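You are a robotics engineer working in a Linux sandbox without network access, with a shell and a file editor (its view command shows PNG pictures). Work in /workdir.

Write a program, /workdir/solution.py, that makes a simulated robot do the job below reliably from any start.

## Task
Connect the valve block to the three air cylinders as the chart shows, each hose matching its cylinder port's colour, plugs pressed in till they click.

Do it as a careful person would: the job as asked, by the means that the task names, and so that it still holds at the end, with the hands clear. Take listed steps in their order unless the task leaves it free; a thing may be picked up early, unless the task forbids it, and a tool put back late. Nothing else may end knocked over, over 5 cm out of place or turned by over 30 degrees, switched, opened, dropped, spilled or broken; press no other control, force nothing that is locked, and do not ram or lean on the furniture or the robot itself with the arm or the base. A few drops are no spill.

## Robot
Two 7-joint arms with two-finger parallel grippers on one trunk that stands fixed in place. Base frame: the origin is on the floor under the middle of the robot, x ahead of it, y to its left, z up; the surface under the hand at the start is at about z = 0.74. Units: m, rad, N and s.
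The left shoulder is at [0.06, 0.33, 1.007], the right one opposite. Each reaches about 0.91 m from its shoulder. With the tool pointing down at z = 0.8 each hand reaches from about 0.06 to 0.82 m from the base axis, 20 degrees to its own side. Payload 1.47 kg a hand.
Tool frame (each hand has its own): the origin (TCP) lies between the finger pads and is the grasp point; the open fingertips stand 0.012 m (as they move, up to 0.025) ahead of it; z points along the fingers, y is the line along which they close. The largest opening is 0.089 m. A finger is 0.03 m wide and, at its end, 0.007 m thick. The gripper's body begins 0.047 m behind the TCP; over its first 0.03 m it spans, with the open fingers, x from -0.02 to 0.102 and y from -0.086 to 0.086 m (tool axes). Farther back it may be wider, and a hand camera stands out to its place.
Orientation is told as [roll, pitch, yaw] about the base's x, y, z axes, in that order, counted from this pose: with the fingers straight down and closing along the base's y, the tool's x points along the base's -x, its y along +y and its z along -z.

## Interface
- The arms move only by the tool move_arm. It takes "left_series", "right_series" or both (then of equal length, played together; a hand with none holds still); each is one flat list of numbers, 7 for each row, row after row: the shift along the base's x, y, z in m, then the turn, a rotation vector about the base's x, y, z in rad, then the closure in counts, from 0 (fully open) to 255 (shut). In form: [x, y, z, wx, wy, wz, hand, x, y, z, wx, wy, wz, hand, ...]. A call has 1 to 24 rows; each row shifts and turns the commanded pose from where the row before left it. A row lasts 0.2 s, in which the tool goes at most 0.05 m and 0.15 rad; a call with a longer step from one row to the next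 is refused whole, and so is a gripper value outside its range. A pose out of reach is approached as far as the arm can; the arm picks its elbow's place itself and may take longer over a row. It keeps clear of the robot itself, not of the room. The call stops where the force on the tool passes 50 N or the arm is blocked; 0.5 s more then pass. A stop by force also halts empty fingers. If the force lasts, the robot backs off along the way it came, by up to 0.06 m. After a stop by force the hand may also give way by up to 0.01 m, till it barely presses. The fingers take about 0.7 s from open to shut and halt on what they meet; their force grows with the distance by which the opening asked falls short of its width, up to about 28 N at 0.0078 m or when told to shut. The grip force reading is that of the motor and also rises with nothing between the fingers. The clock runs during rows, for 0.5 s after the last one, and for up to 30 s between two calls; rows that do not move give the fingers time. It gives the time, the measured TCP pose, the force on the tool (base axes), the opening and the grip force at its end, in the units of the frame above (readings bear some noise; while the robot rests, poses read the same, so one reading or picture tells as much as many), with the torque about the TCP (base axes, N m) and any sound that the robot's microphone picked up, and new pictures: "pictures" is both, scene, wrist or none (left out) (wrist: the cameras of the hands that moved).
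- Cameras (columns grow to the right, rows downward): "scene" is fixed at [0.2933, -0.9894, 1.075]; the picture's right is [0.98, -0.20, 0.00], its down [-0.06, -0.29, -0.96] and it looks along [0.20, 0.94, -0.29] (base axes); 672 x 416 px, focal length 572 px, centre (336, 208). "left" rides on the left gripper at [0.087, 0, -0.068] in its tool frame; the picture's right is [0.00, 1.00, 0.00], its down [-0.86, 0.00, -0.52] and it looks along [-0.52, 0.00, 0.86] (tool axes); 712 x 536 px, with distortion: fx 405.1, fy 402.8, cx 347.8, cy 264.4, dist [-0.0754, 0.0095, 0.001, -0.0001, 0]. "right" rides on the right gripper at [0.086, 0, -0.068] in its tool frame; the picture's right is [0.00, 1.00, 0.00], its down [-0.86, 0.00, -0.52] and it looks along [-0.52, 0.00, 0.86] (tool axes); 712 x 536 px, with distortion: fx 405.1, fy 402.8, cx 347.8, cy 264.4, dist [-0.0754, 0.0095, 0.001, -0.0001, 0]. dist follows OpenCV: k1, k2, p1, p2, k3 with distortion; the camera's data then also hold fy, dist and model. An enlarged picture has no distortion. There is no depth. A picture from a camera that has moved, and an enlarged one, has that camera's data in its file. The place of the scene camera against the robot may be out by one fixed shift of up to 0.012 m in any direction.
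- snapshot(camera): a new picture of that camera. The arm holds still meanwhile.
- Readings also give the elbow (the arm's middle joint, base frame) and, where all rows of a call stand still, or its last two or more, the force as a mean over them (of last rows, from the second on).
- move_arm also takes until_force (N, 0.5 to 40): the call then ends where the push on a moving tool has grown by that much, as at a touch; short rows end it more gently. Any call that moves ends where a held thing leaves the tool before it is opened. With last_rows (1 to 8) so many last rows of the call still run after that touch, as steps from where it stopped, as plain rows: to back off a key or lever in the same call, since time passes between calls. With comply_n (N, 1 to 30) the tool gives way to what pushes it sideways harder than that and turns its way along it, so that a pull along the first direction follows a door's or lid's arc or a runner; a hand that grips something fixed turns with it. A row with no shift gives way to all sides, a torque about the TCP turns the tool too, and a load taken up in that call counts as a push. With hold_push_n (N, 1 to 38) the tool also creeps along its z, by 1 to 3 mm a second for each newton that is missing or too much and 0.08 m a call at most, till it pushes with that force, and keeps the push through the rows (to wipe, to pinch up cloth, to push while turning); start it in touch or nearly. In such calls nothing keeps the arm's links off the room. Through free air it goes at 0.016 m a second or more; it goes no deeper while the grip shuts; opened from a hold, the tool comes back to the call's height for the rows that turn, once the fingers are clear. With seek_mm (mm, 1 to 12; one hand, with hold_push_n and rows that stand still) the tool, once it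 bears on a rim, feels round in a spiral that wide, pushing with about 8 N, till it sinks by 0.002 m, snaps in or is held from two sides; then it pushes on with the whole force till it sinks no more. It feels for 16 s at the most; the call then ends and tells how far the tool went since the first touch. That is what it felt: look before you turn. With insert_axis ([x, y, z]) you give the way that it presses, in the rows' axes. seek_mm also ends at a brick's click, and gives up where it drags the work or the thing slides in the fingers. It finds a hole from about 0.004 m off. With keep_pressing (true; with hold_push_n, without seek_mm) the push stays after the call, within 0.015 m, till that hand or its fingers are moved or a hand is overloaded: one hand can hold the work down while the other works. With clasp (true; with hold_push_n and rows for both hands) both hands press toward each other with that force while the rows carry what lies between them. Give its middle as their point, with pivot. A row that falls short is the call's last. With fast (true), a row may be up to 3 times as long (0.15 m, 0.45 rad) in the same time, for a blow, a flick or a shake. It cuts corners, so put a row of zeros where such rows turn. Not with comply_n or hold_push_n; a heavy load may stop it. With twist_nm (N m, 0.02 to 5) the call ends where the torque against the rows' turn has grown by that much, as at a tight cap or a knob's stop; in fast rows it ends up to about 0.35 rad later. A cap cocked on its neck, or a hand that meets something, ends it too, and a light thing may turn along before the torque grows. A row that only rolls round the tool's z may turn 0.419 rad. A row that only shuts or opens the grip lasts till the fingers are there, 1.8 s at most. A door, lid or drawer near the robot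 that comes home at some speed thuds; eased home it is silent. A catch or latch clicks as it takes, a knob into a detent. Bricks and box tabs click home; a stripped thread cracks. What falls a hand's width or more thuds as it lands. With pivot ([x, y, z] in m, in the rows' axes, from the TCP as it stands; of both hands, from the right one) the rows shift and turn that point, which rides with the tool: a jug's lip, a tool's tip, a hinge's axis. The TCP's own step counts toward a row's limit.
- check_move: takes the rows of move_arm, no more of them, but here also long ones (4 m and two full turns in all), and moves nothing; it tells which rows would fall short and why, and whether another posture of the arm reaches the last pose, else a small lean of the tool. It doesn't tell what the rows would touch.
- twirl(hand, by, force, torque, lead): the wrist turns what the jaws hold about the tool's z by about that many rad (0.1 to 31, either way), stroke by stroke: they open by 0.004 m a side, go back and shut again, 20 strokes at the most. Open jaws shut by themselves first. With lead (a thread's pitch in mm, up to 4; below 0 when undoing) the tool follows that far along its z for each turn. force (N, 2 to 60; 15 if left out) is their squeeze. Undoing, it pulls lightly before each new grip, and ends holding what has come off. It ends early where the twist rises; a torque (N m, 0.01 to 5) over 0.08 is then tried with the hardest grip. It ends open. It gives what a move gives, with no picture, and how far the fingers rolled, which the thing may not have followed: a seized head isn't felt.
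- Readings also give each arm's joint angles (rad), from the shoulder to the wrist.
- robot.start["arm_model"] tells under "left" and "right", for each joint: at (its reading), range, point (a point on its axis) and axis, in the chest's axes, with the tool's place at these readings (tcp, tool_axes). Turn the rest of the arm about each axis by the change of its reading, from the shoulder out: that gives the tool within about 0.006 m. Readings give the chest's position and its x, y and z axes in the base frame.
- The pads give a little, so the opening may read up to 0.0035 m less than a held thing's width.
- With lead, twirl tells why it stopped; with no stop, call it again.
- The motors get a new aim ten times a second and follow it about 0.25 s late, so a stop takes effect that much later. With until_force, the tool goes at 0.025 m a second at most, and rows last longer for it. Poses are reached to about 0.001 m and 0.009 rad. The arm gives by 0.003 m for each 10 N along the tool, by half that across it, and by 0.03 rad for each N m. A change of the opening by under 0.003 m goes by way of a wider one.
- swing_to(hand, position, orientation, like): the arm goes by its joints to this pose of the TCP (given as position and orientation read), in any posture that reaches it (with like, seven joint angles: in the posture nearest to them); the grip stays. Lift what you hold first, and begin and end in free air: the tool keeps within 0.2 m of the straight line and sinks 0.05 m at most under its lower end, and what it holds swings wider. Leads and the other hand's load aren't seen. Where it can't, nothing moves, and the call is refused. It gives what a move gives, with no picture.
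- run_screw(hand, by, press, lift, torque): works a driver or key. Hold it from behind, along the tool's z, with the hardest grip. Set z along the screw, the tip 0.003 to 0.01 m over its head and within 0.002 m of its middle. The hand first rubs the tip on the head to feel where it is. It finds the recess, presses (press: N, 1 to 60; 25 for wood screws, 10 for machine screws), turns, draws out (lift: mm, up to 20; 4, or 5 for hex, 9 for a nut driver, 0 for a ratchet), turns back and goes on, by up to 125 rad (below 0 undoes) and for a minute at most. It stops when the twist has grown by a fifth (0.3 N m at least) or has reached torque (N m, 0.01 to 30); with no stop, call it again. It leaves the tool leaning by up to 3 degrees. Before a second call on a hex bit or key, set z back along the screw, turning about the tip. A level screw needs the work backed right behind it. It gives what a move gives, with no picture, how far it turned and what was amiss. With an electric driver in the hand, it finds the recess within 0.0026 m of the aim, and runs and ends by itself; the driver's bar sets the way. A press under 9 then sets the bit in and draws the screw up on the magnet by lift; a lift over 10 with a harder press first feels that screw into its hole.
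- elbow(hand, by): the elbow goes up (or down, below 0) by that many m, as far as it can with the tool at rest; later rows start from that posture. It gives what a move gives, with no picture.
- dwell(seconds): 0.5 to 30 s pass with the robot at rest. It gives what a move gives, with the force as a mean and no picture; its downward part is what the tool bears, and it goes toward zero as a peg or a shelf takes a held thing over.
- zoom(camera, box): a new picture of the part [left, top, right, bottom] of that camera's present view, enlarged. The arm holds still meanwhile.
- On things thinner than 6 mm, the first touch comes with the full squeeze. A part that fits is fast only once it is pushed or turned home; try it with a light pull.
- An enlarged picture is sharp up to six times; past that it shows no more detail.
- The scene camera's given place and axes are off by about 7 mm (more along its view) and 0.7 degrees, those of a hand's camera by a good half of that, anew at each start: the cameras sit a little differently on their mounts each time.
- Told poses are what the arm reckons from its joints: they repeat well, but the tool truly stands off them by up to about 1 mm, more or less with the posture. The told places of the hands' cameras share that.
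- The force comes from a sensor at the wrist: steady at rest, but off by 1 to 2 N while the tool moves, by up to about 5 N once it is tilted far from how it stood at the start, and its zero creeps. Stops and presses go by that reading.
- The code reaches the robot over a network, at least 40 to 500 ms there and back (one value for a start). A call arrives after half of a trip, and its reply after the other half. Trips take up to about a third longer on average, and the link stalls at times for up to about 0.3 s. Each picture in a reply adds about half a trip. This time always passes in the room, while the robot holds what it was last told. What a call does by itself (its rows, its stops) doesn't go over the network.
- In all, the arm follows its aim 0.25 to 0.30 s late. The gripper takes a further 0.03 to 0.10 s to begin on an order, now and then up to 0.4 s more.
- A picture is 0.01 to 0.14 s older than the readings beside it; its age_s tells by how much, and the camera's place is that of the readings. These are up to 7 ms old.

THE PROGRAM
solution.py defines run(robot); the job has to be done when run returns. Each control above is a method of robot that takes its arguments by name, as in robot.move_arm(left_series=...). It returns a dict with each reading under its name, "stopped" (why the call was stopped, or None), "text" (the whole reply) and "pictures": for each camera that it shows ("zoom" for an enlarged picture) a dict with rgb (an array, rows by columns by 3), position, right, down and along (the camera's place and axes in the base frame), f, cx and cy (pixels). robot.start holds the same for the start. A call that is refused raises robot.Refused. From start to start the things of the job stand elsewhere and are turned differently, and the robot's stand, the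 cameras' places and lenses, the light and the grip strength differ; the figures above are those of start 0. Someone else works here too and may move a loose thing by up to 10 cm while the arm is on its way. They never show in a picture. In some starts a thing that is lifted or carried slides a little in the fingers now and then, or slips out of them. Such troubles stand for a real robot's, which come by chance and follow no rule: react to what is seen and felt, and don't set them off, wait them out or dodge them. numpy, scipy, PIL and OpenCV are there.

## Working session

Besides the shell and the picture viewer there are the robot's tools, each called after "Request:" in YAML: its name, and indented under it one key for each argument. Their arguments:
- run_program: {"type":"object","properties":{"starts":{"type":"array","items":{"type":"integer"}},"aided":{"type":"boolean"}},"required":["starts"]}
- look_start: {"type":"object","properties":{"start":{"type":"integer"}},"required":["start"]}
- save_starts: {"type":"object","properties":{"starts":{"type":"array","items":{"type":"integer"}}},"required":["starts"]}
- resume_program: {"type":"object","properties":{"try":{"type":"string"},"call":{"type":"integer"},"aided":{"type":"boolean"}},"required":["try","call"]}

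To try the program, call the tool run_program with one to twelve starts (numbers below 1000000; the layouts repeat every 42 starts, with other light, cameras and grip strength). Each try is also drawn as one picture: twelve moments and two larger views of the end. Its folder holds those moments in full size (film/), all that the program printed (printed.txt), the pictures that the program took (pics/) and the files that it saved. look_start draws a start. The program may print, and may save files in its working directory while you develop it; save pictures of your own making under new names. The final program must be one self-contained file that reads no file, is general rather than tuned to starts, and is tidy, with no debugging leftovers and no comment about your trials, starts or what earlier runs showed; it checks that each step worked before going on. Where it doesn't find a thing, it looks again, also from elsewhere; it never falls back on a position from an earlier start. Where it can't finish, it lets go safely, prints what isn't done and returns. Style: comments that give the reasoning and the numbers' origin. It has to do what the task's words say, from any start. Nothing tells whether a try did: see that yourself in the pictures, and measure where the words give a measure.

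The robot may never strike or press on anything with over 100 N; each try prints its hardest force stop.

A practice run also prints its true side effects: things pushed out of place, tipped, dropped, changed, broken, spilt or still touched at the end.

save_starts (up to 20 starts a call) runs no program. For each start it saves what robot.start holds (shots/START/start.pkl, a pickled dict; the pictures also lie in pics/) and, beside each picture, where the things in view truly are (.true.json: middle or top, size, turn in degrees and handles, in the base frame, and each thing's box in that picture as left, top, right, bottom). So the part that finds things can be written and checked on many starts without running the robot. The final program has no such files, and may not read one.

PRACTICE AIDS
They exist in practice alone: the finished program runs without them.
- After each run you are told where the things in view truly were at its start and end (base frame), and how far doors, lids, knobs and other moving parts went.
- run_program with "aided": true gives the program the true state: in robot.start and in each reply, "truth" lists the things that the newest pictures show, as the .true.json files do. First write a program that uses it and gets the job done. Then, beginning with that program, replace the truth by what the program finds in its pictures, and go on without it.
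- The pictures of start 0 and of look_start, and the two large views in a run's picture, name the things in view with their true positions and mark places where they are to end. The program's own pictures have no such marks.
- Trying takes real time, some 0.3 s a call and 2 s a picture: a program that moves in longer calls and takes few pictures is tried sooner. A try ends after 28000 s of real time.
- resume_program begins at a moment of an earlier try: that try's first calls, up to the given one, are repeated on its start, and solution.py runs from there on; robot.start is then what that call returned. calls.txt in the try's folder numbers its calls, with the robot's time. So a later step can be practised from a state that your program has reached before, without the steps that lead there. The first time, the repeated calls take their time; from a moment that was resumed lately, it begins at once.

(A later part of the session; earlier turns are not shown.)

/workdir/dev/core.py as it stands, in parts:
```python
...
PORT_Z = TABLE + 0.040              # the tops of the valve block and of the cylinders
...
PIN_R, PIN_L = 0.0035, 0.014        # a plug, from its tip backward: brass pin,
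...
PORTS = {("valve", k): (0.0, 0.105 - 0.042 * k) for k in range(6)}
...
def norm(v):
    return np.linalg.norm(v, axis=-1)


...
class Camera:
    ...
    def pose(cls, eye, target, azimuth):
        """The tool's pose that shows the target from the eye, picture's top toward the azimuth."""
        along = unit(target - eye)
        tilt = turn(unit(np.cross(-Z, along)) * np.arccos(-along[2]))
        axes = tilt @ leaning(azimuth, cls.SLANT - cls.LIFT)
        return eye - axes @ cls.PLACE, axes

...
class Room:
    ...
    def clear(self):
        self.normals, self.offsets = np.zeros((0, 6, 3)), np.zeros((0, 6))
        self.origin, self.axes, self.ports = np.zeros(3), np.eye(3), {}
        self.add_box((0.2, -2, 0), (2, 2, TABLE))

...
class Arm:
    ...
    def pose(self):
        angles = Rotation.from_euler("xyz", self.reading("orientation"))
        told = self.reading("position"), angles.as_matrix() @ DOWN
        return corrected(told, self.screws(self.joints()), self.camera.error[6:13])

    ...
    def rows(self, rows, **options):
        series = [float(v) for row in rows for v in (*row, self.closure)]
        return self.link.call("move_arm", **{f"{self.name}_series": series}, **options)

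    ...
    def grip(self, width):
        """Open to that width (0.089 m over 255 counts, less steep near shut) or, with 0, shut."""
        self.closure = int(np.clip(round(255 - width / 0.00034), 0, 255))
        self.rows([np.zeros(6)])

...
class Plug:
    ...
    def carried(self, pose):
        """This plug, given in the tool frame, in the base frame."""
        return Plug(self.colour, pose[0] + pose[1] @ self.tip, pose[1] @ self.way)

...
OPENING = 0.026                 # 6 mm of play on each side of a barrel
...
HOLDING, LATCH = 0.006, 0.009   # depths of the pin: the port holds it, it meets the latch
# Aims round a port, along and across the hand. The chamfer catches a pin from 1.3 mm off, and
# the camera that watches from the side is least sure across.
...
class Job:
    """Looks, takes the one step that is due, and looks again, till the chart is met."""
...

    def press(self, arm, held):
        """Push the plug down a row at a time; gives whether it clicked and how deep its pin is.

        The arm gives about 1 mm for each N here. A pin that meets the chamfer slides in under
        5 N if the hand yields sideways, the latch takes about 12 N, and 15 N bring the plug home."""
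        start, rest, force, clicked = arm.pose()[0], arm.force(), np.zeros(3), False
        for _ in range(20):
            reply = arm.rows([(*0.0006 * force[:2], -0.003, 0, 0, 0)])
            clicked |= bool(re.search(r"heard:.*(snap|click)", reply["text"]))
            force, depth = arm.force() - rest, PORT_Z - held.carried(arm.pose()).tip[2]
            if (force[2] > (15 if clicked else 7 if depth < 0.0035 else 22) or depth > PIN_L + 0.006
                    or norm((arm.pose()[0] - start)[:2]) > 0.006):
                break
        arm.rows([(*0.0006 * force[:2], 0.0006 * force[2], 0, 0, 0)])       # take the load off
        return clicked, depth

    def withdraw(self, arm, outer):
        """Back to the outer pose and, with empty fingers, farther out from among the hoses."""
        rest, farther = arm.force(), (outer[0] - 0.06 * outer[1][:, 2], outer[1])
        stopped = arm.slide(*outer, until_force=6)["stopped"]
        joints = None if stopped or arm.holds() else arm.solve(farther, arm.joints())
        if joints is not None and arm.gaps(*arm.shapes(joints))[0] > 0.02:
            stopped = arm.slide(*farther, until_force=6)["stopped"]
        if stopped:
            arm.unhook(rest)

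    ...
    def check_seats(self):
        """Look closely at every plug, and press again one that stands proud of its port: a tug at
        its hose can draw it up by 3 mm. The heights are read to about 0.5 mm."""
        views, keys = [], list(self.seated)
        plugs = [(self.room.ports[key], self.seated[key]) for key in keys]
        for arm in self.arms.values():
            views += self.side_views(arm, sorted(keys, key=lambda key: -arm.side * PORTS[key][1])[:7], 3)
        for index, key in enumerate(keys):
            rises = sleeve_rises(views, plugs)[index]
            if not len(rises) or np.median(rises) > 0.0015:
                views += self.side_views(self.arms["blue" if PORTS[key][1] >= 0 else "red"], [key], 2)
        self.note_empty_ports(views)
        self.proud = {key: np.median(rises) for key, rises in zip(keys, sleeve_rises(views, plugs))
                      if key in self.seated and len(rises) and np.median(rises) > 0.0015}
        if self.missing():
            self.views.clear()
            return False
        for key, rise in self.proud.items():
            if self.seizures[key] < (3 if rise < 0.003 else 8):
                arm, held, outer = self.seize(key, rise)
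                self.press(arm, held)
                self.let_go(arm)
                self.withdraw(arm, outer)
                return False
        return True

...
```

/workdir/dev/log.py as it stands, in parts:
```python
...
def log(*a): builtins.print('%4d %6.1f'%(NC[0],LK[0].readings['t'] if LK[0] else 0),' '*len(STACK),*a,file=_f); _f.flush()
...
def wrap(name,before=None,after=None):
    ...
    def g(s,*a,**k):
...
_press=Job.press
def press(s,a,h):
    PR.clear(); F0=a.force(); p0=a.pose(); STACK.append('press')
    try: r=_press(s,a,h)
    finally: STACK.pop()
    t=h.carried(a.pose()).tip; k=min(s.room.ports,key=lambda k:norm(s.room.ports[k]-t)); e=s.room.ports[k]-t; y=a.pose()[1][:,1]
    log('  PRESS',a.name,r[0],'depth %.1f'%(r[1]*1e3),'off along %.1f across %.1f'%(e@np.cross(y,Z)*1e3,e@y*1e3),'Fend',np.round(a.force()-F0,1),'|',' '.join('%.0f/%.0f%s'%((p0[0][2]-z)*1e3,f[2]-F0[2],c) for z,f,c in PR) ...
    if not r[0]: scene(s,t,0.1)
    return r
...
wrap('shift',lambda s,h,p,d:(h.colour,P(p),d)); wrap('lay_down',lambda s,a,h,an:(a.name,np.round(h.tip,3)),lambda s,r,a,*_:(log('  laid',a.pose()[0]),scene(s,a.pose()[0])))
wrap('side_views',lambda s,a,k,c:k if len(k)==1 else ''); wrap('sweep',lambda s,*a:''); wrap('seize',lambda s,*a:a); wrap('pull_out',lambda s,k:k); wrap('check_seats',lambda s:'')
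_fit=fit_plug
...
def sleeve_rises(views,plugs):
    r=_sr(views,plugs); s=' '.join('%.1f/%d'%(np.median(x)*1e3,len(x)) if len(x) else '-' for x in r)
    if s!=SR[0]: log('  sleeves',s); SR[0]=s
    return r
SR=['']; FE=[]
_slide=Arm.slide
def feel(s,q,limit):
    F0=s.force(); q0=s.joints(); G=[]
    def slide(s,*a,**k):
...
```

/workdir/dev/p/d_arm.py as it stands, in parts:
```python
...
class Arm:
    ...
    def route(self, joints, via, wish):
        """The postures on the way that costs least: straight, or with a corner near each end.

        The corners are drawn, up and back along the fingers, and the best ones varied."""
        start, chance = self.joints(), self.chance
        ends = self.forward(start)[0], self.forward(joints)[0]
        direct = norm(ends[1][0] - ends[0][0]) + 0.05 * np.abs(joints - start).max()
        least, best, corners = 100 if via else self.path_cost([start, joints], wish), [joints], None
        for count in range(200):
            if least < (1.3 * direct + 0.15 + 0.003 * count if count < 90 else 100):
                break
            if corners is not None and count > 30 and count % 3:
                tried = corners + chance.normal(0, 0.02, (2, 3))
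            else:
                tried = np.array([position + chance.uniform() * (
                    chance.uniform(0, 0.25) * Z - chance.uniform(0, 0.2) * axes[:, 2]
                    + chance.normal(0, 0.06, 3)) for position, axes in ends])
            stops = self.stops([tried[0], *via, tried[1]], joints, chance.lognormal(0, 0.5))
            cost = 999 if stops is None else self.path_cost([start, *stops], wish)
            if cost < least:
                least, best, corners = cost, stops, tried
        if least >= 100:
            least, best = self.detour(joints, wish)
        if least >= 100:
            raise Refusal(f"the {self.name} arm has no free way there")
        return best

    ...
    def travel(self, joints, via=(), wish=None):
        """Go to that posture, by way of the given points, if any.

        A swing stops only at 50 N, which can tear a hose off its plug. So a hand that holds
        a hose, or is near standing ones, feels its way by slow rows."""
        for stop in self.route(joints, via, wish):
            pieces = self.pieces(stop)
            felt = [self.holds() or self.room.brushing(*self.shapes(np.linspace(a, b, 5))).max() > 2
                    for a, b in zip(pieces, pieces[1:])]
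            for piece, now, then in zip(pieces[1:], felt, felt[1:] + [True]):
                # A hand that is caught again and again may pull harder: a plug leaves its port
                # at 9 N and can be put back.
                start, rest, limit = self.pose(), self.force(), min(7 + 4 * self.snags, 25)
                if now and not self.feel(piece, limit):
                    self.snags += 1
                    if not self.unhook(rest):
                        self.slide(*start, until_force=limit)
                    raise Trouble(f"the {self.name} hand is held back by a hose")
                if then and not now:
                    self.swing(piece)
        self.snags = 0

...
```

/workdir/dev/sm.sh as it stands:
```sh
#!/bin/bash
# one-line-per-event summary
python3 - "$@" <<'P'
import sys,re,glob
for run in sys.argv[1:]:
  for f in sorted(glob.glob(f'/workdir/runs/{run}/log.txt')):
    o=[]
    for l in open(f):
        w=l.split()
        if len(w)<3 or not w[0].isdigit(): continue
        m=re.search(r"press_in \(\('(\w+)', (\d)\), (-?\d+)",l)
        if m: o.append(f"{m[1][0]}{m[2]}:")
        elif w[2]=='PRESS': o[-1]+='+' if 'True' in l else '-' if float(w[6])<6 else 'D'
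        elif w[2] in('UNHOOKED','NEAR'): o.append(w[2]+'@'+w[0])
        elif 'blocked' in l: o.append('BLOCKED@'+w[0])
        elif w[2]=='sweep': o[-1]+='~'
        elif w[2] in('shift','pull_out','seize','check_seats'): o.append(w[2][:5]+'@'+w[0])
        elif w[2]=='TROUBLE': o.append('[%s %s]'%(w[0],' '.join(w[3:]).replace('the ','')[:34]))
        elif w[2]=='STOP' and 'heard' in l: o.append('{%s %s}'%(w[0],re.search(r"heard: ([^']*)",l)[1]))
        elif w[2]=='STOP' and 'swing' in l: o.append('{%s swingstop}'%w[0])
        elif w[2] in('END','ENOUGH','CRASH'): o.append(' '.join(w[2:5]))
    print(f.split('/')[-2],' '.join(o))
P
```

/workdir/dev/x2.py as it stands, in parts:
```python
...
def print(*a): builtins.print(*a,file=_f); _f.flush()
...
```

```bash
cd /workdir/dev; python3 - <<'E'
import re,glob
for f in sorted(glob.glob('/workdir/runs/037_*/log.txt')):
    P={};k=None;S=None
    for l in open(f):
        m=re.search(r"press_in \(\('(\w+)', (\d)\), (-?\d+)",l)
        if m: k=m[1][0]+m[2]
        if 'PRESS' in l and 'True' in l:
            seq=l.split('|')[1].split(); i=[j for j,x in enumerate(seq) if x.endswith('S')][0]
            P.pop(k,None); P[k]=' '.join(seq[max(i-1,0):-1])
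        if 'sleeves' in l: S=l.split()[3:]
    if S:
        for (k,p),s in zip(P.items(),S):
            c=int(re.search(r'/(\d+)S',p)[1])
            if c>=14 or (s!='-' and float(s.split('/')[0])>0.55): print(f.split('/')[-2],k,s,p)
E
```

```text
037_start108 r0 0.2/3 14/12 16/15S 17/17
037_start108 b2 0.2/3 12/17 16/16S
037_start108 b1 0.6/4 11/11 15/9S 15/15 16/18
037_start113 b1 0.8/5 15/11 15/14S 16/17
037_start76 v3 1.0/4 15/18 16/21S
037_start78 b1 0.9/3 14/11 18/9S 18/14 18/16
037_start80 v0 0.7/4 12/11 15/9S 16/15 16/20
037_start80 b0 0.7/1 12/12 16/10S 17/16
037_start81 v1 0.6/4 10/10 13/9S 15/12 15/17
037_start81 r0 0.7/3 11/12 16/10S 16/15 16/17
037_start81 v0 0.3/4 15/11 19/14S 19/19
037_start82 b1 0.1/5 14/16 15/18S
037_start82 v3 0.3/3 2/12 3/14S 3/18
037_start83 b2 0.9/5 12/12 16/12S 16/16
037_start83 b1 1.5/6 15/18 16/23S
```

```bash
cd /workdir/dev; python3 - <<'E'
import glob,re,collections,os
L=collections.defaultdict(list)
for d in sorted(glob.glob('/workdir/runs/0*_start*')):
    m=re.search(r'(\d+)_start(\d+)',d); L[int(m[2])%42].append(m[1])
for k in range(42): print(k,L[k][-3:],end=' | ')
f='p/h_job.py'; s=open(f).read()
a=s.index("    def press(self, arm, held):"); b=s.index("    def withdraw(")
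s=s[:a]+'''    def press(self, arm, held, clicked=False):
        """Push the plug down a row at a time; gives whether it clicked and how deep its pin is.

        The arm gives about 1 mm for each N here. A pin that meets the chamfer slides in under
        5 N if the hand yields sideways, the latch takes about 12 N, and 15 N bring the plug home."""
        start, rest, force = arm.pose()[0], arm.force(), np.zeros(3)
        for _ in range(20):
            reply = arm.rows([(*0.0006 * force[:2], -0.003, 0, 0, 0)])
            heard = bool(re.search(r"heard:.*(snap|click)", reply["text"]))
            clicked |= heard
            force, depth = arm.force() - rest, PORT_Z - held.carried(arm.pose()).tip[2]
            if (force[2] > (15 if clicked else 7 if depth < 0.0035 else 22) or depth > PIN_L + 0.006
                    or norm((arm.pose()[0] - start)[:2]) > 0.006):
                break
        arm.rows([(*0.0006 * force[:2], 0.0006 * force[2], 0, 0, 0)])       # take the load off
        if heard and force[2] > 15:
            # A plug that rubs in its port clicks late and stays short of home. Out of the
            # fingers it rights itself.
            arm.grip(OPENING)
            arm.grip(0)
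            return self.press(arm, held, clicked=True)
        return clicked, depth

'''+s[b:]
s=s.replace("np.median(rises) > 0.0015","np.median(rises) > PROUD")
open(f,'w').write(s)
f='p/g_plan.py'; s=open(f).read()
s=s.replace('''# Aims round a port,''','''PROUD = 0.0012                  # short of home by this much: three times the error in reading it
# Aims round a port,''')
open(f,'w').write(s)
f='p/h_job.py'; s=open(f).read()
s=s.replace("its hose can draw it up by 3 mm. The heights are read to about 0.5 mm.","its hose can draw it up by 3 mm.")
open(f,'w').write(s)
f='log.py'; s=open(f).read()
s=s.replace("def press(s,a,h):\n    PR.clear()","def press(s,a,h,**k):\n    if k: log('  LATE',' '.join('%.0f%s'%(f[2],c) for z,f,c in PR))\n    PR.clear()").replace("r=_press(s,a,h)","r=_press(s,a,h,**k)")
s=s.replace("    if s!=SR[0]: log('  sleeves',s); SR[0]=s\n","""    if s!=SR[0]: log('  sleeves',s); SR[0]=s
    if FORCE:
        j=JOB[0]; keys=list(j.seated)
        for i,k in enumerate(keys):
            if k in FORCE and not j.seizures[k] and k not in DONE and len(keys)==len(r): r[i]=np.array([0.0013])
""")
s=s.replace("SR=['']; FE=[]","""SR=['']; FE=[]; JOB=[None]; DONE=set(); FORCE=[]
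_cs=Job.check_seats
def check_seats(s):
    if globals().get('TEST') and not JOB[0]:
        JOB[0]=s; keys=list(PORTS); g=np.random.default_rng(NC[0]); FORCE.extend(keys[i] for i in g.choice(12,2,replace=False)); log('FORCE',FORCE)
    DONE.update(k for k in s.seizures if s.seizures[k])
    return _cs(s)
Job.check_seats=check_seats""")
s=s.replace("wrap('pull_out',lambda s,k:k)","wrap('pull_out',lambda s,k:k)")
open(f,'w').write(s)
E
./mk.sh "100;TEST=1"; grep -n "LIMIT=" ../solution.py; sed -n '/def check_seats(self)/,/def come_clear/p' core.py
```

```text
0 ['015', '016', '017'] | 1 ['024', '027', '034'] | 2 ['024', '027', '034'] | 3 ['016', '017', '022'] | 4 ['024', '027', '034'] | 5 ['017', '022', '023'] | 6 ['024', '027'] | 7 ['025', '026', '027'] | 8 ['024', '027'] | 9 ['019', '020', '021'] | 10 ['024', '027'] | 11 ['024', '025', '027'] | 12 ['034'] | 13 ['031', '032', '033'] | 14 ['034'] | 15 ['015', '017', '022'] | 16 ['034'] | 17 ['034'] | 18 ['034', '035'] | 19 ['034'] | 20 ['035'] | 21 ['015', '017', '022'] | 22 ['023', '024', '027'] | 23 ['035'] | 24 ['027', '034', '037'] | 25 ['035'] | 26 ['035'] | 27 ['035'] | 28 ['035'] | 29 ['035', '036', '037'] | 30 ['015'] | 31 ['022', '024', '027'] | 32 ['035'] | 33 ['035'] | 34 ['022', '023', '037'] | 35 ['037'] | 36 ['037'] | 37 ['037'] | 38 ['037'] | 39 ['037'] | 40 ['037'] | 41 ['022', '037'] | 2157 core.py
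2159:LIMIT=100;TEST=1
2300:_step=Job.step; LIMIT=globals().get('LIMIT',70); TR=[0,0]
    def check_seats(self):
        """Look closely at every plug, and press again one that stands proud of its port: a tug at
        its hose can draw it up by 3 mm."""
        views, keys = [], list(self.seated)
        plugs = [(self.room.ports[key], self.seated[key]) for key in keys]
        for arm in self.arms.values():
            views += self.side_views(arm, sorted(keys, key=lambda key: -arm.side * PORTS[key][1])[:7], 3)
        for index, key in enumerate(keys):
            rises = sleeve_rises(views, plugs)[index]
            if not len(rises) or np.median(rises) > PROUD:
                views += self.side_views(self.arms["blue" if PORTS[key][1] >= 0 else "red"], [key], 2)
        self.note_empty_ports(views)
        self.proud = {key: np.median(rises) for key, rises in zip(keys, sleeve_rises(views, plugs))
                      if key in self.seated and len(rises) and np.median(rises) > PROUD}
        if self.missing():
            self.views.clear()
            return False
        for key, rise in self.proud.items():
            if self.seizures[key] < (3 if rise < 0.003 else 8):
                arm, held, outer = self.seize(key, rise)
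                self.press(arm, held)
                self.let_go(arm)
                self.withdraw(arm, outer)
                return False
        return True

    def come_clear(self):
```

Request:
run_program:
  starts: [121,55,72,84,45,47,49,51,57,63]
  aided: false

```text
start 121: the program ran to its end; ended at 2696 s after 1196 calls; force stops 0; side effects: none; picture: runs/038_start121/film.png
truly, at the start (base frame, m): blue air hose middle [0.741, 0.214, 0.743]; blue hose plug middle [0.618, 0.181, 0.747], turned -68.0 degrees; blue hose plug middle [0.636, 0.137, 0.747], turned -65.0 degrees; red air hose middle [0.64, -0.214, 0.745]; red hose plug middle [0.51, -0.204, 0.747], turned -76.0 degrees; red hose plug middle [0.521, -0.25, 0.747], turned -76.0 degrees; blue air hose middle [0.602, 0.187, 0.745]; blue hose plug middle [0.506, 0.254, 0.747], turned -115.0 degrees; blue hose plug middle [0.485, 0.211, 0.747], turned -116.0 degrees; blue air hose middle [0.747, 0.307, 0.743]; blue hose plug middle [0.625, 0.361, 0.747], turned -106.0 degrees; blue hose plug middle [0.623, 0.308, 0.747], turned -106.0 degrees; red air hose middle [0.708, -0.296, 0.743]; red hose plug middle [0.591, -0.348, 0.747], turned -56.0 degrees; red hose plug middle [0.617, -0.387, 0.747], turned -56.0 degrees; red air hose middle [0.754, -0.479, 0.743]
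truly, at the end (base frame, m): blue air hose middle [0.611, -0.056, 0.855]; blue hose plug middle [0.67, -0.054, 0.787], turned 135.0 degrees; blue hose plug middle [0.578, 0.05, 0.787], turned -105.0 degrees; red air hose middle [0.678, -0.036, 0.848]; red hose plug middle [0.75, 0.04, 0.787], turned 160.0 degrees; red hose plug middle [0.578, 0.008, 0.787], turned -80.0 degrees; blue air hose middle [0.633, -0.084, 0.824]; blue hose plug middle [0.67, -0.15, 0.787], turned 50.0 degrees; blue hose plug middle [0.578, -0.034, 0.787], turned -79.0 degrees; blue air hose middle [0.666, -0.054, 0.857]; blue hose plug middle [0.578, -0.076, 0.787], turned -155.0 degrees; blue hose plug middle [0.67, 0.041, 0.787], turned -170.0 degrees; red air hose middle [0.67, -0.112, 0.814]; red hose plug middle [0.578, -0.16, 0.787], turned -82.0 degrees; red hose plug middle [0.75, -0.055, 0.787], turned 117.0 degrees; red air hose middle [0.686, -0.184, 0.843]

start 55: the program ran to its end; ended at 2295 s after 1111 calls; force stops 0; side effects: none; picture: runs/038_start55/film.png
truly, at the start (base frame, m): blue air hose middle [0.623, 0.306, 0.743]; blue hose plug middle [0.498, 0.337, 0.747], turned -93.0 degrees; blue hose plug middle [0.496, 0.29, 0.747], turned -93.0 degrees; red air hose middle [0.602, -0.032, 0.769]; red hose plug middle [0.498, 0.019, 0.747], turned -102.0 degrees; red hose plug middle [0.486, -0.029, 0.747], turned -106.0 degrees; blue air hose middle [0.84, 0.368, 0.743]; blue hose plug middle [0.72, 0.403, 0.747], turned -103.0 degrees; blue hose plug middle [0.71, 0.358, 0.747], turned -103.0 degrees; blue air hose middle [0.755, 0.487, 0.743]; blue hose plug middle [0.627, 0.491, 0.747], turned -81.0 degrees; blue hose plug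 middle [0.634, 0.445, 0.747], turned -81.0 degrees; red air hose middle [0.645, -0.141, 0.743]; red hose plug middle [0.521, -0.088, 0.747], turned -107.0 degrees; red hose plug middle [0.522, -0.142, 0.747], turned -104.0 degrees; red air hose middle [0.617, -0.257, 0.743]
truly, at the end (base frame, m): blue air hose middle [0.666, 0.101, 0.87]; blue hose plug middle [0.578, 0.116, 0.787], turned -81.0 degrees; blue hose plug middle [0.67, 0.0, 0.787], turned -66.0 degrees; red air hose middle [0.615, -0.058, 0.767]; red hose plug middle [0.498, 0.019, 0.747], turned -103.0 degrees; red hose plug middle [0.605, -0.179, 0.747], turned -160.0 degrees; blue air hose middle [0.664, 0.1, 0.874]; blue hose plug middle [0.578, 0.074, 0.787], turned -135.0 degrees; blue hose plug middle [0.67, 0.19, 0.787], turned -154.0 degrees; blue air hose middle [0.656, 0.173, 0.88]; blue hose plug middle [0.669, 0.095, 0.787], turned -128.0 degrees; blue hose plug middle [0.578, 0.2, 0.787], turned -100.0 degrees; red air hose middle [0.682, 0.026, 0.895]; red hose plug middle [0.75, 0.095, 0.787], turned -97.0 degrees; red hose plug middle [0.578, -0.01, 0.787], turned -84.0 degrees; red air hose middle [0.686, 0.137, 0.866]
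Not done: the red hose between red port 3 from the left and valve port 5

start 72: the program ran to its end; ended at 1902 s after 948 calls; force stops 0; side effects: none; picture: runs/038_start72/film.png
truly, at the start (base frame, m): blue air hose middle [0.686, 0.207, 0.743]; blue hose plug middle [0.561, 0.222, 0.747], turned -89.0 degrees; blue hose plug middle [0.561, 0.176, 0.747], turned -89.0 degrees; red air hose middle [0.662, -0.18, 0.743]; red hose plug middle [0.536, -0.155, 0.747], turned -91.0 degrees; red hose plug middle [0.536, -0.202, 0.747], turned -90.0 degrees; blue air hose middle [0.58, 0.298, 0.743]; blue hose plug middle [0.453, 0.278, 0.747], turned -70.0 degrees; blue hose plug middle [0.47, 0.234, 0.747], turned -69.0 degrees; blue air hose middle [0.636, 0.38, 0.743]; blue hose plug middle [0.517, 0.428, 0.747], turned -102.0 degrees; blue hose plug middle [0.508, 0.382, 0.747], turned -101.0 degrees; red air hose middle [0.523, -0.222, 0.743]; red hose plug middle [0.393, -0.214, 0.747], turned -60.0 degrees; red hose plug middle [0.417, -0.254, 0.747], turned -60.0 degrees; red air hose middle [0.581, -0.375, 0.743]
truly, at the end (base frame, m): blue air hose middle [0.57, -0.017, 0.861]; blue hose plug middle [0.57, -0.1, 0.787], turned -160.0 degrees; blue hose plug middle [0.478, 0.016, 0.787], turned -84.0 degrees; red air hose middle [0.583, -0.055, 0.818]; red hose plug middle [0.65, -0.005, 0.787], turned -103.0 degrees; red hose plug middle [0.478, -0.11, 0.787], turned -77.0 degrees; blue air hose middle [0.534, 0.031, 0.9]; blue hose plug middle [0.57, -0.005, 0.787], turned 136.0 degrees; blue hose plug middle [0.478, 0.1, 0.787], turned -101.0 degrees; blue air hose middle [0.519, 0.036, 0.895]; blue hose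 plug middle [0.478, -0.026, 0.787], turned 156.0 degrees; blue hose plug middle [0.57, 0.09, 0.787], turned -150.0 degrees; red air hose middle [0.588, 0.018, 0.868]; red hose plug middle [0.478, 0.058, 0.787], turned -79.0 degrees; red hose plug middle [0.65, 0.09, 0.787], turned -56.0 degrees; red air hose middle [0.571, -0.05, 0.881]

start 84: the program ran to its end; ended at 2726 s after 1375 calls; force stops 0; side effects: none; picture: runs/038_start84/film.png
truly, at the start (base frame, m): blue air hose middle [0.583, 0.226, 0.743]; blue hose plug middle [0.457, 0.248, 0.747], turned -89.0 degrees; blue hose plug middle [0.457, 0.201, 0.747], turned -89.0 degrees; red air hose middle [0.549, -0.249, 0.743]; red hose plug middle [0.439, -0.185, 0.747], turned -112.0 degrees; red hose plug middle [0.421, -0.229, 0.747], turned -112.0 degrees; blue air hose middle [0.514, 0.286, 0.743]; blue hose plug middle [0.408, 0.339, 0.747], turned -121.0 degrees; blue hose plug middle [0.383, 0.299, 0.747], turned -121.0 degrees; blue air hose middle [0.67, 0.376, 0.743]; blue hose plug middle [0.545, 0.406, 0.747], turned -93.0 degrees; blue hose plug middle [0.543, 0.36, 0.747], turned -93.0 degrees; red air hose middle [0.7, -0.347, 0.743]; red hose plug middle [0.584, -0.293, 0.747], turned -104.0 degrees; red hose plug middle [0.572, -0.338, 0.747], turned -104.0 degrees; red air hose middle [0.599, -0.532, 0.743]
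truly, at the end (base frame, m): blue air hose middle [0.552, 0.04, 0.796]; blue hose plug middle [0.478, 0.1, 0.787], turned -99.0 degrees; blue hose plug middle [0.57, -0.005, 0.787], turned -63.0 degrees; red air hose middle [0.572, 0.058, 0.837]; red hose plug middle [0.478, 0.058, 0.787], turned -80.0 degrees; red hose plug middle [0.65, 0.09, 0.787], turned -18.0 degrees; blue air hose middle [0.572, -0.02, 0.823]; blue hose plug middle [0.57, -0.1, 0.787], turned -55.0 degrees; blue hose plug middle [0.478, 0.016, 0.787], turned -85.0 degrees; blue air hose middle [0.548, 0.014, 0.89]; blue hose plug middle [0.478, -0.026, 0.787], turned 138.0 degrees; blue hose plug middle [0.57, 0.09, 0.787], turned -149.0 degrees; red air hose middle [0.578, -0.053, 0.828]; red hose plug middle [0.478, -0.11, 0.787], turned -81.0 degrees; red hose plug middle [0.65, -0.005, 0.787], turned 138.0 degrees; red air hose middle [0.572, -0.051, 0.881]

start 45: the program ran to its end; ended at 2155 s after 1015 calls; force stops 0; side effects: none; picture: runs/038_start45/film.png
truly, at the start (base frame, m): blue air hose middle [0.682, 0.23, 0.743]; blue hose plug middle [0.553, 0.234, 0.747], turned -81.0 degrees; blue hose plug middle [0.561, 0.188, 0.747], turned -81.0 degrees; red air hose middle [0.615, -0.198, 0.743]; red hose plug middle [0.489, -0.226, 0.747], turned -67.0 degrees; red hose plug middle [0.508, -0.269, 0.747], turned -67.0 degrees; blue air hose middle [0.75, 0.261, 0.745]; blue hose plug middle [0.635, 0.321, 0.747], turned -108.0 degrees; blue hose plug middle [0.623, 0.269, 0.747], turned -102.0 degrees; blue air hose middle [0.689, 0.308, 0.744]; blue hose plug middle [0.564, 0.338, 0.747], turned -93.0 degrees; blue hose plug middle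 [0.562, 0.294, 0.747], turned -92.0 degrees; red air hose middle [0.688, -0.346, 0.748]; red hose plug middle [0.578, -0.28, 0.747], turned -106.0 degrees; red hose plug middle [0.565, -0.326, 0.747], turned -106.0 degrees; red air hose middle [0.78, -0.357, 0.743]
truly, at the end (base frame, m): blue air hose middle [0.646, 0.018, 0.885]; blue hose plug middle [0.578, -0.026, 0.787], turned -154.0 degrees; blue hose plug middle [0.67, 0.09, 0.787], turned -159.0 degrees; red air hose middle [0.682, 0.038, 0.89]; red hose plug middle [0.578, 0.058, 0.787], turned -77.0 degrees; red hose plug middle [0.75, 0.09, 0.787], turned -17.0 degrees; blue air hose middle [0.61, -0.004, 0.848]; blue hose plug middle [0.67, -0.005, 0.787], turned 154.0 degrees; blue hose plug middle [0.578, 0.1, 0.787], turned -102.0 degrees; blue air hose middle [0.67, -0.048, 0.804]; blue hose plug middle [0.67, -0.1, 0.787], turned -119.0 degrees; blue hose plug middle [0.578, 0.016, 0.787], turned -88.0 degrees; red air hose middle [0.661, -0.009, 0.852]; red hose plug middle [0.578, -0.11, 0.787], turned -85.0 degrees; red hose plug middle [0.75, -0.005, 0.787], turned -2.0 degrees; red air hose middle [0.67, -0.026, 0.859]

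start 47: the program ran to its end; ended at 6627 s after 3000 calls; force stops 2, the hardest at 71 N; side effects: none; picture: runs/038_start47/film.png
truly, at the start (base frame, m): blue air hose middle [0.579, 0.241, 0.743]; blue hose plug middle [0.466, 0.303, 0.747], turned -108.0 degrees; blue hose plug middle [0.451, 0.259, 0.747], turned -108.0 degrees; red air hose middle [0.593, -0.14, 0.743]; red hose plug middle [0.464, -0.149, 0.747], turned -73.0 degrees; red hose plug middle [0.477, -0.194, 0.747], turned -73.0 degrees; blue air hose middle [0.748, 0.383, 0.745]; blue hose plug middle [0.623, 0.41, 0.747], turned -90.0 degrees; blue hose plug middle [0.621, 0.362, 0.747], turned -92.0 degrees; blue air hose middle [0.688, 0.442, 0.745]; blue hose plug middle [0.563, 0.482, 0.747], turned -96.0 degrees; blue hose plug middle [0.564, 0.436, 0.747], turned -100.0 degrees; red air hose middle [0.564, -0.324, 0.743]; red hose plug middle [0.457, -0.259, 0.747], turned -118.0 degrees; red hose plug middle [0.436, -0.301, 0.747], turned -118.0 degrees; red air hose middle [0.669, -0.394, 0.743]
truly, at the end (base frame, m): blue air hose middle [0.59, 0.111, 0.846]; blue hose plug middle [0.528, 0.066, 0.787], turned 112.0 degrees; blue hose plug middle [0.631, 0.123, 0.788], turned 128.0 degrees; red air hose middle [0.62, -0.26, 0.746]; red hose plug middle [0.521, -0.177, 0.75], turned 41.0 degrees; red hose plug middle [0.535, -0.172, 0.747], turned 45.0 degrees; blue air hose middle [0.64, 0.443, 0.749]; blue hose plug middle [0.542, 0.458, 0.747], turned -143.0 degrees; blue hose plug middle [0.517, 0.421, 0.747], turned -94.0 degrees; blue air hose middle [0.606, 0.159, 0.827]; blue hose plug middle [0.565, 0.207, 0.747], turned 122.0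 degrees; blue hose plug middle [0.528, 0.15, 0.788], turned -105.0 degrees; red air hose middle [0.609, 0.007, 0.896]; red hose plug middle [0.528, -0.06, 0.787], turned -83.0 degrees; red hose plug middle [0.7, 0.045, 0.787], turned 97.0 degrees; red air hose middle [0.644, 0.122, 0.804]

start 49: the program ran to its end; ended at 2661 s after 1269 calls; force stops 0; side effects: none; picture: runs/038_start49/film.png
truly, at the start (base frame, m): blue air hose middle [0.525, 0.075, 0.782]; blue hose plug middle [0.494, 0.174, 0.748], turned -65.0 degrees; blue hose plug middle [0.48, 0.123, 0.747], turned -87.0 degrees; red air hose middle [0.639, -0.208, 0.746]; red hose plug middle [0.523, -0.19, 0.747], turned -106.0 degrees; red hose plug middle [0.51, -0.235, 0.747], turned -106.0 degrees; blue air hose middle [0.65, 0.316, 0.743]; blue hose plug middle [0.523, 0.302, 0.747], turned -73.0 degrees; blue hose plug middle [0.536, 0.257, 0.747], turned -73.0 degrees; blue air hose middle [0.78, 0.485, 0.743]; blue hose plug middle [0.652, 0.495, 0.747], turned -84.0 degrees; blue hose plug middle [0.657, 0.449, 0.747], turned -84.0 degrees; red air hose middle [0.701, -0.208, 0.743]; red hose plug middle [0.577, -0.24, 0.747], turned -65.0 degrees; red hose plug middle [0.597, -0.282, 0.747], turned -65.0 degrees; red air hose middle [0.707, -0.317, 0.743]
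truly, at the end (base frame, m): blue air hose middle [0.612, 0.152, 0.814]; blue hose plug middle [0.578, 0.15, 0.787], turned 121.0 degrees; blue hose plug middle [0.67, 0.045, 0.787], turned -119.0 degrees; red air hose middle [0.633, 0.035, 0.85]; red hose plug middle [0.578, -0.06, 0.787], turned -87.0 degrees; red hose plug middle [0.75, 0.045, 0.787], turned 33.0 degrees; blue air hose middle [0.652, -0.002, 0.821]; blue hose plug middle [0.578, 0.066, 0.787], turned -72.0 degrees; blue hose plug middle [0.67, -0.05, 0.787], turned -175.0 degrees; blue air hose middle [0.661, 0.048, 0.865]; blue hose plug middle [0.578, 0.024, 0.787], turned -146.0 degrees; blue hose plug middle [0.67, 0.14, 0.787], turned 177.0 degrees; red air hose middle [0.679, 0.178, 0.798]; red hose plug middle [0.75, 0.14, 0.787], turned 131.0 degrees; red hose plug middle [0.578, 0.108, 0.787], turned -97.0 degrees; red air hose middle [0.675, 0.015, 0.862]

start 51: the program ran to its end; ended at 2190 s after 1084 calls; force stops 0; side effects: none; picture: runs/038_start51/film.png
truly, at the start (base frame, m): blue air hose middle [0.809, 0.292, 0.743]; blue hose plug middle [0.684, 0.265, 0.747], turned -67.0 degrees; blue hose plug middle [0.702, 0.222, 0.747], turned -67.0 degrees; red air hose middle [0.768, -0.178, 0.744]; red hose plug middle [0.645, -0.133, 0.747], turned -101.0 degrees; red hose plug middle [0.643, -0.179, 0.747], turned -101.0 degrees; blue air hose middle [0.622, 0.269, 0.743]; blue hose plug middle [0.525, 0.286, 0.747], turned -124.0 degrees; blue hose plug middle [0.499, 0.247, 0.747], turned -124.0 degrees; blue air hose middle [0.715, 0.47, 0.743]; blue hose plug middle [0.588, 0.451, 0.747], turned -71.0 degrees; blue hose plug middle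 [0.603, 0.407, 0.747], turned -71.0 degrees; red air hose middle [0.773, -0.239, 0.744]; red hose plug middle [0.649, -0.234, 0.747], turned -81.0 degrees; red hose plug middle [0.647, -0.279, 0.747], turned -82.0 degrees; red air hose middle [0.636, -0.293, 0.743]
truly, at the end (base frame, m): blue air hose middle [0.668, 0.046, 0.843]; blue hose plug middle [0.578, 0.024, 0.787], turned -169.0 degrees; blue hose plug middle [0.669, 0.14, 0.787], turned -162.0 degrees; red air hose middle [0.686, 0.166, 0.837]; red hose plug middle [0.578, 0.108, 0.787], turned -82.0 degrees; red hose plug middle [0.75, 0.14, 0.787], turned -40.0 degrees; blue air hose middle [0.68, 0.029, 0.814]; blue hose plug middle [0.67, -0.05, 0.787], turned -90.0 degrees; blue hose plug middle [0.578, 0.067, 0.788], turned -67.0 degrees; blue air hose middle [0.674, 0.129, 0.836]; blue hose plug middle [0.67, 0.045, 0.787], turned -132.0 degrees; blue hose plug middle [0.578, 0.15, 0.787], turned -99.0 degrees; red air hose middle [0.67, 0.008, 0.828]; red hose plug middle [0.75, -0.05, 0.787], turned -19.0 degrees; red hose plug middle [0.578, -0.018, 0.787], turned 144.0 degrees; red air hose middle [0.666, -0.011, 0.816]

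start 57: the program ran to its end; ended at 2486 s after 1206 calls; force stops 0; side effects: none; picture: runs/038_start57/film.png
truly, at the start (base frame, m): blue air hose middle [0.79, 0.204, 0.743]; blue hose plug middle [0.683, 0.239, 0.747], turned -82.0 degrees; blue hose plug middle [0.69, 0.192, 0.747], turned -82.0 degrees; red air hose middle [0.625, -0.201, 0.744]; red hose plug middle [0.495, -0.203, 0.747], turned -75.0 degrees; red hose plug middle [0.507, -0.248, 0.747], turned -75.0 degrees; blue air hose middle [0.681, 0.266, 0.743]; blue hose plug middle [0.574, 0.289, 0.747], turned -117.0 degrees; blue hose plug middle [0.553, 0.247, 0.747], turned -117.0 degrees; blue air hose middle [0.793, 0.362, 0.743]; blue hose plug middle [0.688, 0.432, 0.747], turned -119.0 degrees; blue hose plug middle [0.666, 0.391, 0.747], turned -119.0 degrees; red air hose middle [0.771, -0.219, 0.745]; red hose plug middle [0.644, -0.216, 0.747], turned -83.0 degrees; red hose plug middle [0.646, -0.254, 0.747], turned -79.0 degrees; red air hose middle [0.697, -0.282, 0.743]
truly, at the end (base frame, m): blue air hose middle [0.676, -0.054, 0.819]; blue hose plug middle [0.67, -0.1, 0.787], turned 82.0 degrees; blue hose plug middle [0.578, 0.016, 0.787], turned -36.0 degrees; red air hose middle [0.653, 0.145, 0.797]; red hose plug middle [0.578, 0.058, 0.787], turned -81.0 degrees; red hose plug middle [0.75, 0.09, 0.788], turned 8.0 degrees; blue air hose middle [0.679, 0.083, 0.809]; blue hose plug middle [0.67, -0.005, 0.787], turned -44.0 degrees; blue hose plug middle [0.578, 0.1, 0.788], turned -102.0 degrees; blue air hose middle [0.668, -0.008, 0.855]; blue hose plug middle [0.578, -0.025, 0.787], turned -142.0 degrees; blue hose plug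 middle [0.67, 0.09, 0.787], turned -155.0 degrees; red air hose middle [0.647, 0.003, 0.821]; red hose plug middle [0.578, -0.11, 0.787], turned -80.0 degrees; red hose plug middle [0.75, -0.004, 0.787], turned 10.0 degrees; red air hose middle [0.675, -0.033, 0.854]

start 63: the program ran to its end; ended at 6462 s after 2688 calls; force stops 0; side effects: none; picture: runs/038_start63/film.png
truly, at the start (base frame, m): blue air hose middle [0.764, 0.09, 0.744]; blue hose plug middle [0.64, 0.107, 0.747], turned -87.0 degrees; blue hose plug middle [0.642, 0.06, 0.747], turned -87.0 degrees; red air hose middle [0.77, -0.325, 0.743]; red hose plug middle [0.642, -0.311, 0.747], turned -87.0 degrees; red hose plug middle [0.644, -0.346, 0.747], turned -90.0 degrees; blue air hose middle [0.648, 0.147, 0.743]; blue hose plug middle [0.529, 0.195, 0.747], turned -101.0 degrees; blue hose plug middle [0.52, 0.149, 0.747], turned -101.0 degrees; blue air hose middle [0.797, 0.34, 0.743]; blue hose plug middle [0.669, 0.331, 0.747], turned -76.0 degrees; blue hose plug middle [0.68, 0.286, 0.747], turned -76.0 degrees; red air hose middle [0.649, -0.389, 0.743]; red hose plug middle [0.521, -0.373, 0.747], turned -87.0 degrees; red hose plug middle [0.525, -0.42, 0.747], turned -86.0 degrees; red air hose middle [0.815, -0.488, 0.743]
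truly, at the end (base frame, m): blue air hose middle [0.67, -0.09, 0.785]; blue hose plug middle [0.672, -0.048, 0.756], turned 103.0 degrees; blue hose plug middle [0.67, -0.199, 0.789], turned -9.0 degrees; red air hose middle [0.665, 0.041, 0.822]; red hose plug middle [0.578, -0.041, 0.787], turned -78.0 degrees; red hose plug middle [0.75, -0.01, 0.787], turned -13.0 degrees; blue air hose middle [0.676, -0.03, 0.835]; blue hose plug middle [0.67, -0.105, 0.787], turned -94.0 degrees; blue hose plug middle [0.578, 0.0, 0.788], turned -104.0 degrees; blue air hose middle [0.57, 0.048, 0.775]; blue hose plug middle [0.578, -0.084, 0.787], turned 66.0 degrees; blue hose plug middle [0.621, 0.114, 0.747], turned 142.0 degrees; red air hose middle [0.64, -0.113, 0.808]; red hose plug middle [0.578, -0.21, 0.787], turned -79.0 degrees; red hose plug middle [0.75, -0.105, 0.787], turned -5.0 degrees; red air hose middle [0.689, -0.228, 0.809]
```

```bash
cd /workdir/dev; cp -r p p_v038; ./sm.sh '038_*' | sed 's/hand is held back by a hose/HELD/g; s/fingers did not close on barrel/NOBARREL/g; s/arm has no free way there/NOWAY/g' | cut -c1-3300
```

```text
038_start121 v1:+ r0:-+ v2:+ [261 fingers met something on their way] [295 fingers met something on their way] shift@311 b2:+ v5:+ r1:+ v0:+ [557 fingers met something on their way] [579 fingers met something on their way] shift@595 [631 hose slipped out of fingers] b1:--+ r2:+ shift@767 v4:+ b0:+ shift@912 v3:+ check@1016 seize@1046D check@1082 seize@1121D check@1156 END real 4050
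038_start45 v1:+ r0:+ v2:+ b2:+ v5:+ r1:+ [415 fingers met something on their way] v0:--+ b1:+ r2:+ shift@613 shift@643 shift@670 v4:+ b0:+ v3:+ check@870 seize@902D check@937 seize@964D check@995 END real 3419
038_start47 v1:---- [125 plug did not get over its port] shift@141 v1:+ [238 NOBARREL] r0:+ v2:----+ b2:+ [467 NOBARREL] v5:+ r1:-+ v0:+ shift@656 b1: [715 plug has slid too far in fingers] b1:--D [796 plug has slid too far in fingers] b1:----DD~-- [930 plug did not click in] b1:DD [990 plug did not get over its port] pull_@1026 seize@1026 [1034 hose slipped out of fingers] v0: [1124 plug has slid too far in fingers] v0: [1214 plug did not get over its port] v0: [1304 plug has slid too far in fingers] v0: [1396 plug did not get over its port] v0: [1487 plug has slid too far in fingers] v0: [1558 plug did not get over its port] pull_@1589 seize@1589 {1596 pop} [1602 there is no place to lay hose down] {1607 swingstop} {1608 pop, thud} [1608 right arm was stopped on its way] shift@1629 [1641 left HELD] [1678 NOBARREL] shift@1701 [1708 there is no place to lay hose down] [1739 fingers met something on their way] [1769 NOBARREL] shift@1791 shift@1832 [1877 NOBARREL] v2:----+ shift@1992 [2005 left HELD] pull_@2038 seize@2038 {2046 pop} v2:+ pull_@2111 seize@2111 {2119 pop} v2:+ pull_@2187 seize@2187 {2195 pop} v2:+ shift@2263 [2275 left HELD] pull_@2309 seize@2309 {2317 pop} v2:+ b2:++ shift@2449 [2459 hose is caught somewhere] shift@2485 v0: [2581 plug has slid too far in fingers] pull_@2609 seize@2609 {2617 pop} [2623 right HELD] pull_@2666 seize@2666 {2676 pop} v2:+ pull_@2746 seize@2746 {2754 pop} v2:+ pull_@2832 seize@2832 {2842 pop} v2:+ pull_@2916 seize@2916 {2924 pop} v2:+ ENOUGH real 12461
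038_start49 v1:+ shift@120 shift@158 r0:+ v2: [264 plug did not get over its port] shift@281 [288 fingers met something on their way] shift@305 {326 thud} shift@343 [354 hose is caught somewhere] shift@377 [385 hose is caught somewhere] shift@400 v2:+ b2:DD [544 plug did not get over its port] b2:-~+ v5:+ shift@682 r1:+ v0:+ b1:+ r2:+ v4:+ shift@970 b0:+ v3:+ check@1127 seize@1153D check@1185 seize@1206D check@1246 END real 4460
038_start51 v1:+ shift@120 r0:+ v2:-+ b2:+ v5:+ r1:+ v0:+ b1:+ r2:+ v4:+ shift@676 b0:+ [766 NOBARREL] v3: [818 plug has slid too far in fingers] v3:-+ check@908 seize@942D check@976 seize@1010D check@1040 END real 3680
038_start55 shift@67 [76 hose is caught somewhere] shift@89 [93 fingers met something on their way] shift@108 [112 fingers met something on their way] shift@125 [133 hose is caught somewhere] shift@146 [155 right HELD] shift@171 [182 right HELD] shift@197 [206 right HELD] shift@222 [232 right HELD] shift@250 [260 hose is caught somewhere] v1:+ r0:+ v2:+ shift@445 b2: [508 plug has slid too far in fingers] b2:+ v5:+ r1:+ v0:+ b1:+ [796 a red hose is stuck fast] shift@811 b0:+ v3:+ check@966 seize@999D check@1033 seize@1056D check@1090 END real 4146
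038_start57 v1:+ r0:+ shift@175 v2:+ b2:+ v5:+ r1:+ v0:+ b1:DD [526 plug did not get over its port] pull_@560 seize@560 {565 pop} v0:+ shift@629 [641 left HELD] UNHOOKED@650 b1: [701 plug is not where fingers should h] b1:+ r2:+ v4:+ b0:D++ [953 fingers met something on their way] v3:+ check@1035 seize@1078D check@1113 seize@1136D check@1169 END real 4156
038_start63 v1:+ r0:+ shift@182 v2:+ b2:-+ v5:+ r1: [438 plug has slid too far in fingers] r1:+ v0:+ b1:+ shift@622 r2:+ shift@726 v4:+ pull_@831 seize@831 {841 pop} [848 there is no place to lay hose down] shift@881 [881 a blue hose cannot be reached] shift@893 [903 hose is caught somewhere] shift@925 [925 a blue hose cannot be reached] shift@949 [949 a blue hose cannot be reached] shift@978 shift@1015 [1015 a blue hose cannot be reached] v2:+ b2: [1149 plug has slid too far in fingers] shift@1166 [1176 left HELD] UNHOOKED@1185 shift@1214 [1225 hose is caught somewhere] UNHOOKED@1230 b2: [1299 plug has slid too far in fingers] b2: [1394 plug did not get over its port] pull_@1429 seize@1429 {1437 pop} v2:+ shift@1508 [1519 left HELD] shift@1557 [1569 left HELD] shift@1608 [1619 hose is caught somewhere] pull_@1652 seize@1652 {1659 pop} v2:+ shift@1718 [1723 hose is no longer where it was] pull_@1760 seize@1760 {1770 pop} v2:+ shift@1823 [1831 hose slipped out of fingers] shift@1863 [1881 left HELD] pull_@1918 seize@1918 {1926 pop} v2:+ shift@1991 [2005 left HELD] shift@2030 [2039 hose slipped out of fingers] pull_@2081 seize@2081 {2089 pop} v2:D~D~D~D~D~D~D [2245 plug did not click in] shift@2260 [2271 hose is caught somewhere] shift@2287 [2292 hose is no longer where it was] v2:+ pull_@2397 seize@2397 {2407 pop} v2:+ pull_@2481 seize@2481 {2491 pop} v2:+ shift@2554 [2558 hose is no longer where it was] shift@2592 [2597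 hose is no longer where it was] shift@2632 [2637 hose is no longer where it was] shift@2668 [2678 hose slipped out of fingers] ENOUGH real 11531
038_start72 v1:+ r0:--+ v2:+ b2:----+ v5:-+ r1:+ v0:+ b1:+ r2:+ v4:+ b0:+ v3:+ check@798 seize@830D check@862 seize@888D check@921 END real 3055
038_start84 v1:+ r0:+ v2:+ b2:-+ v5:+ r1:+ v0:+ b1:--~- [569 plug has slid too far in fingers] shift@584 shift@611 [648 NOBARREL] shift@664 pull_@692 seize@692 {699 pop} v0:+ [760 NOBARREL] [787 NOBARREL] shift@805 shift@836 b1:--++ r2:+ v4:+ b0:--+ v3:+ check@1214 seize@1253D check@1287 seize@1317D check@1354 END real 4909
```

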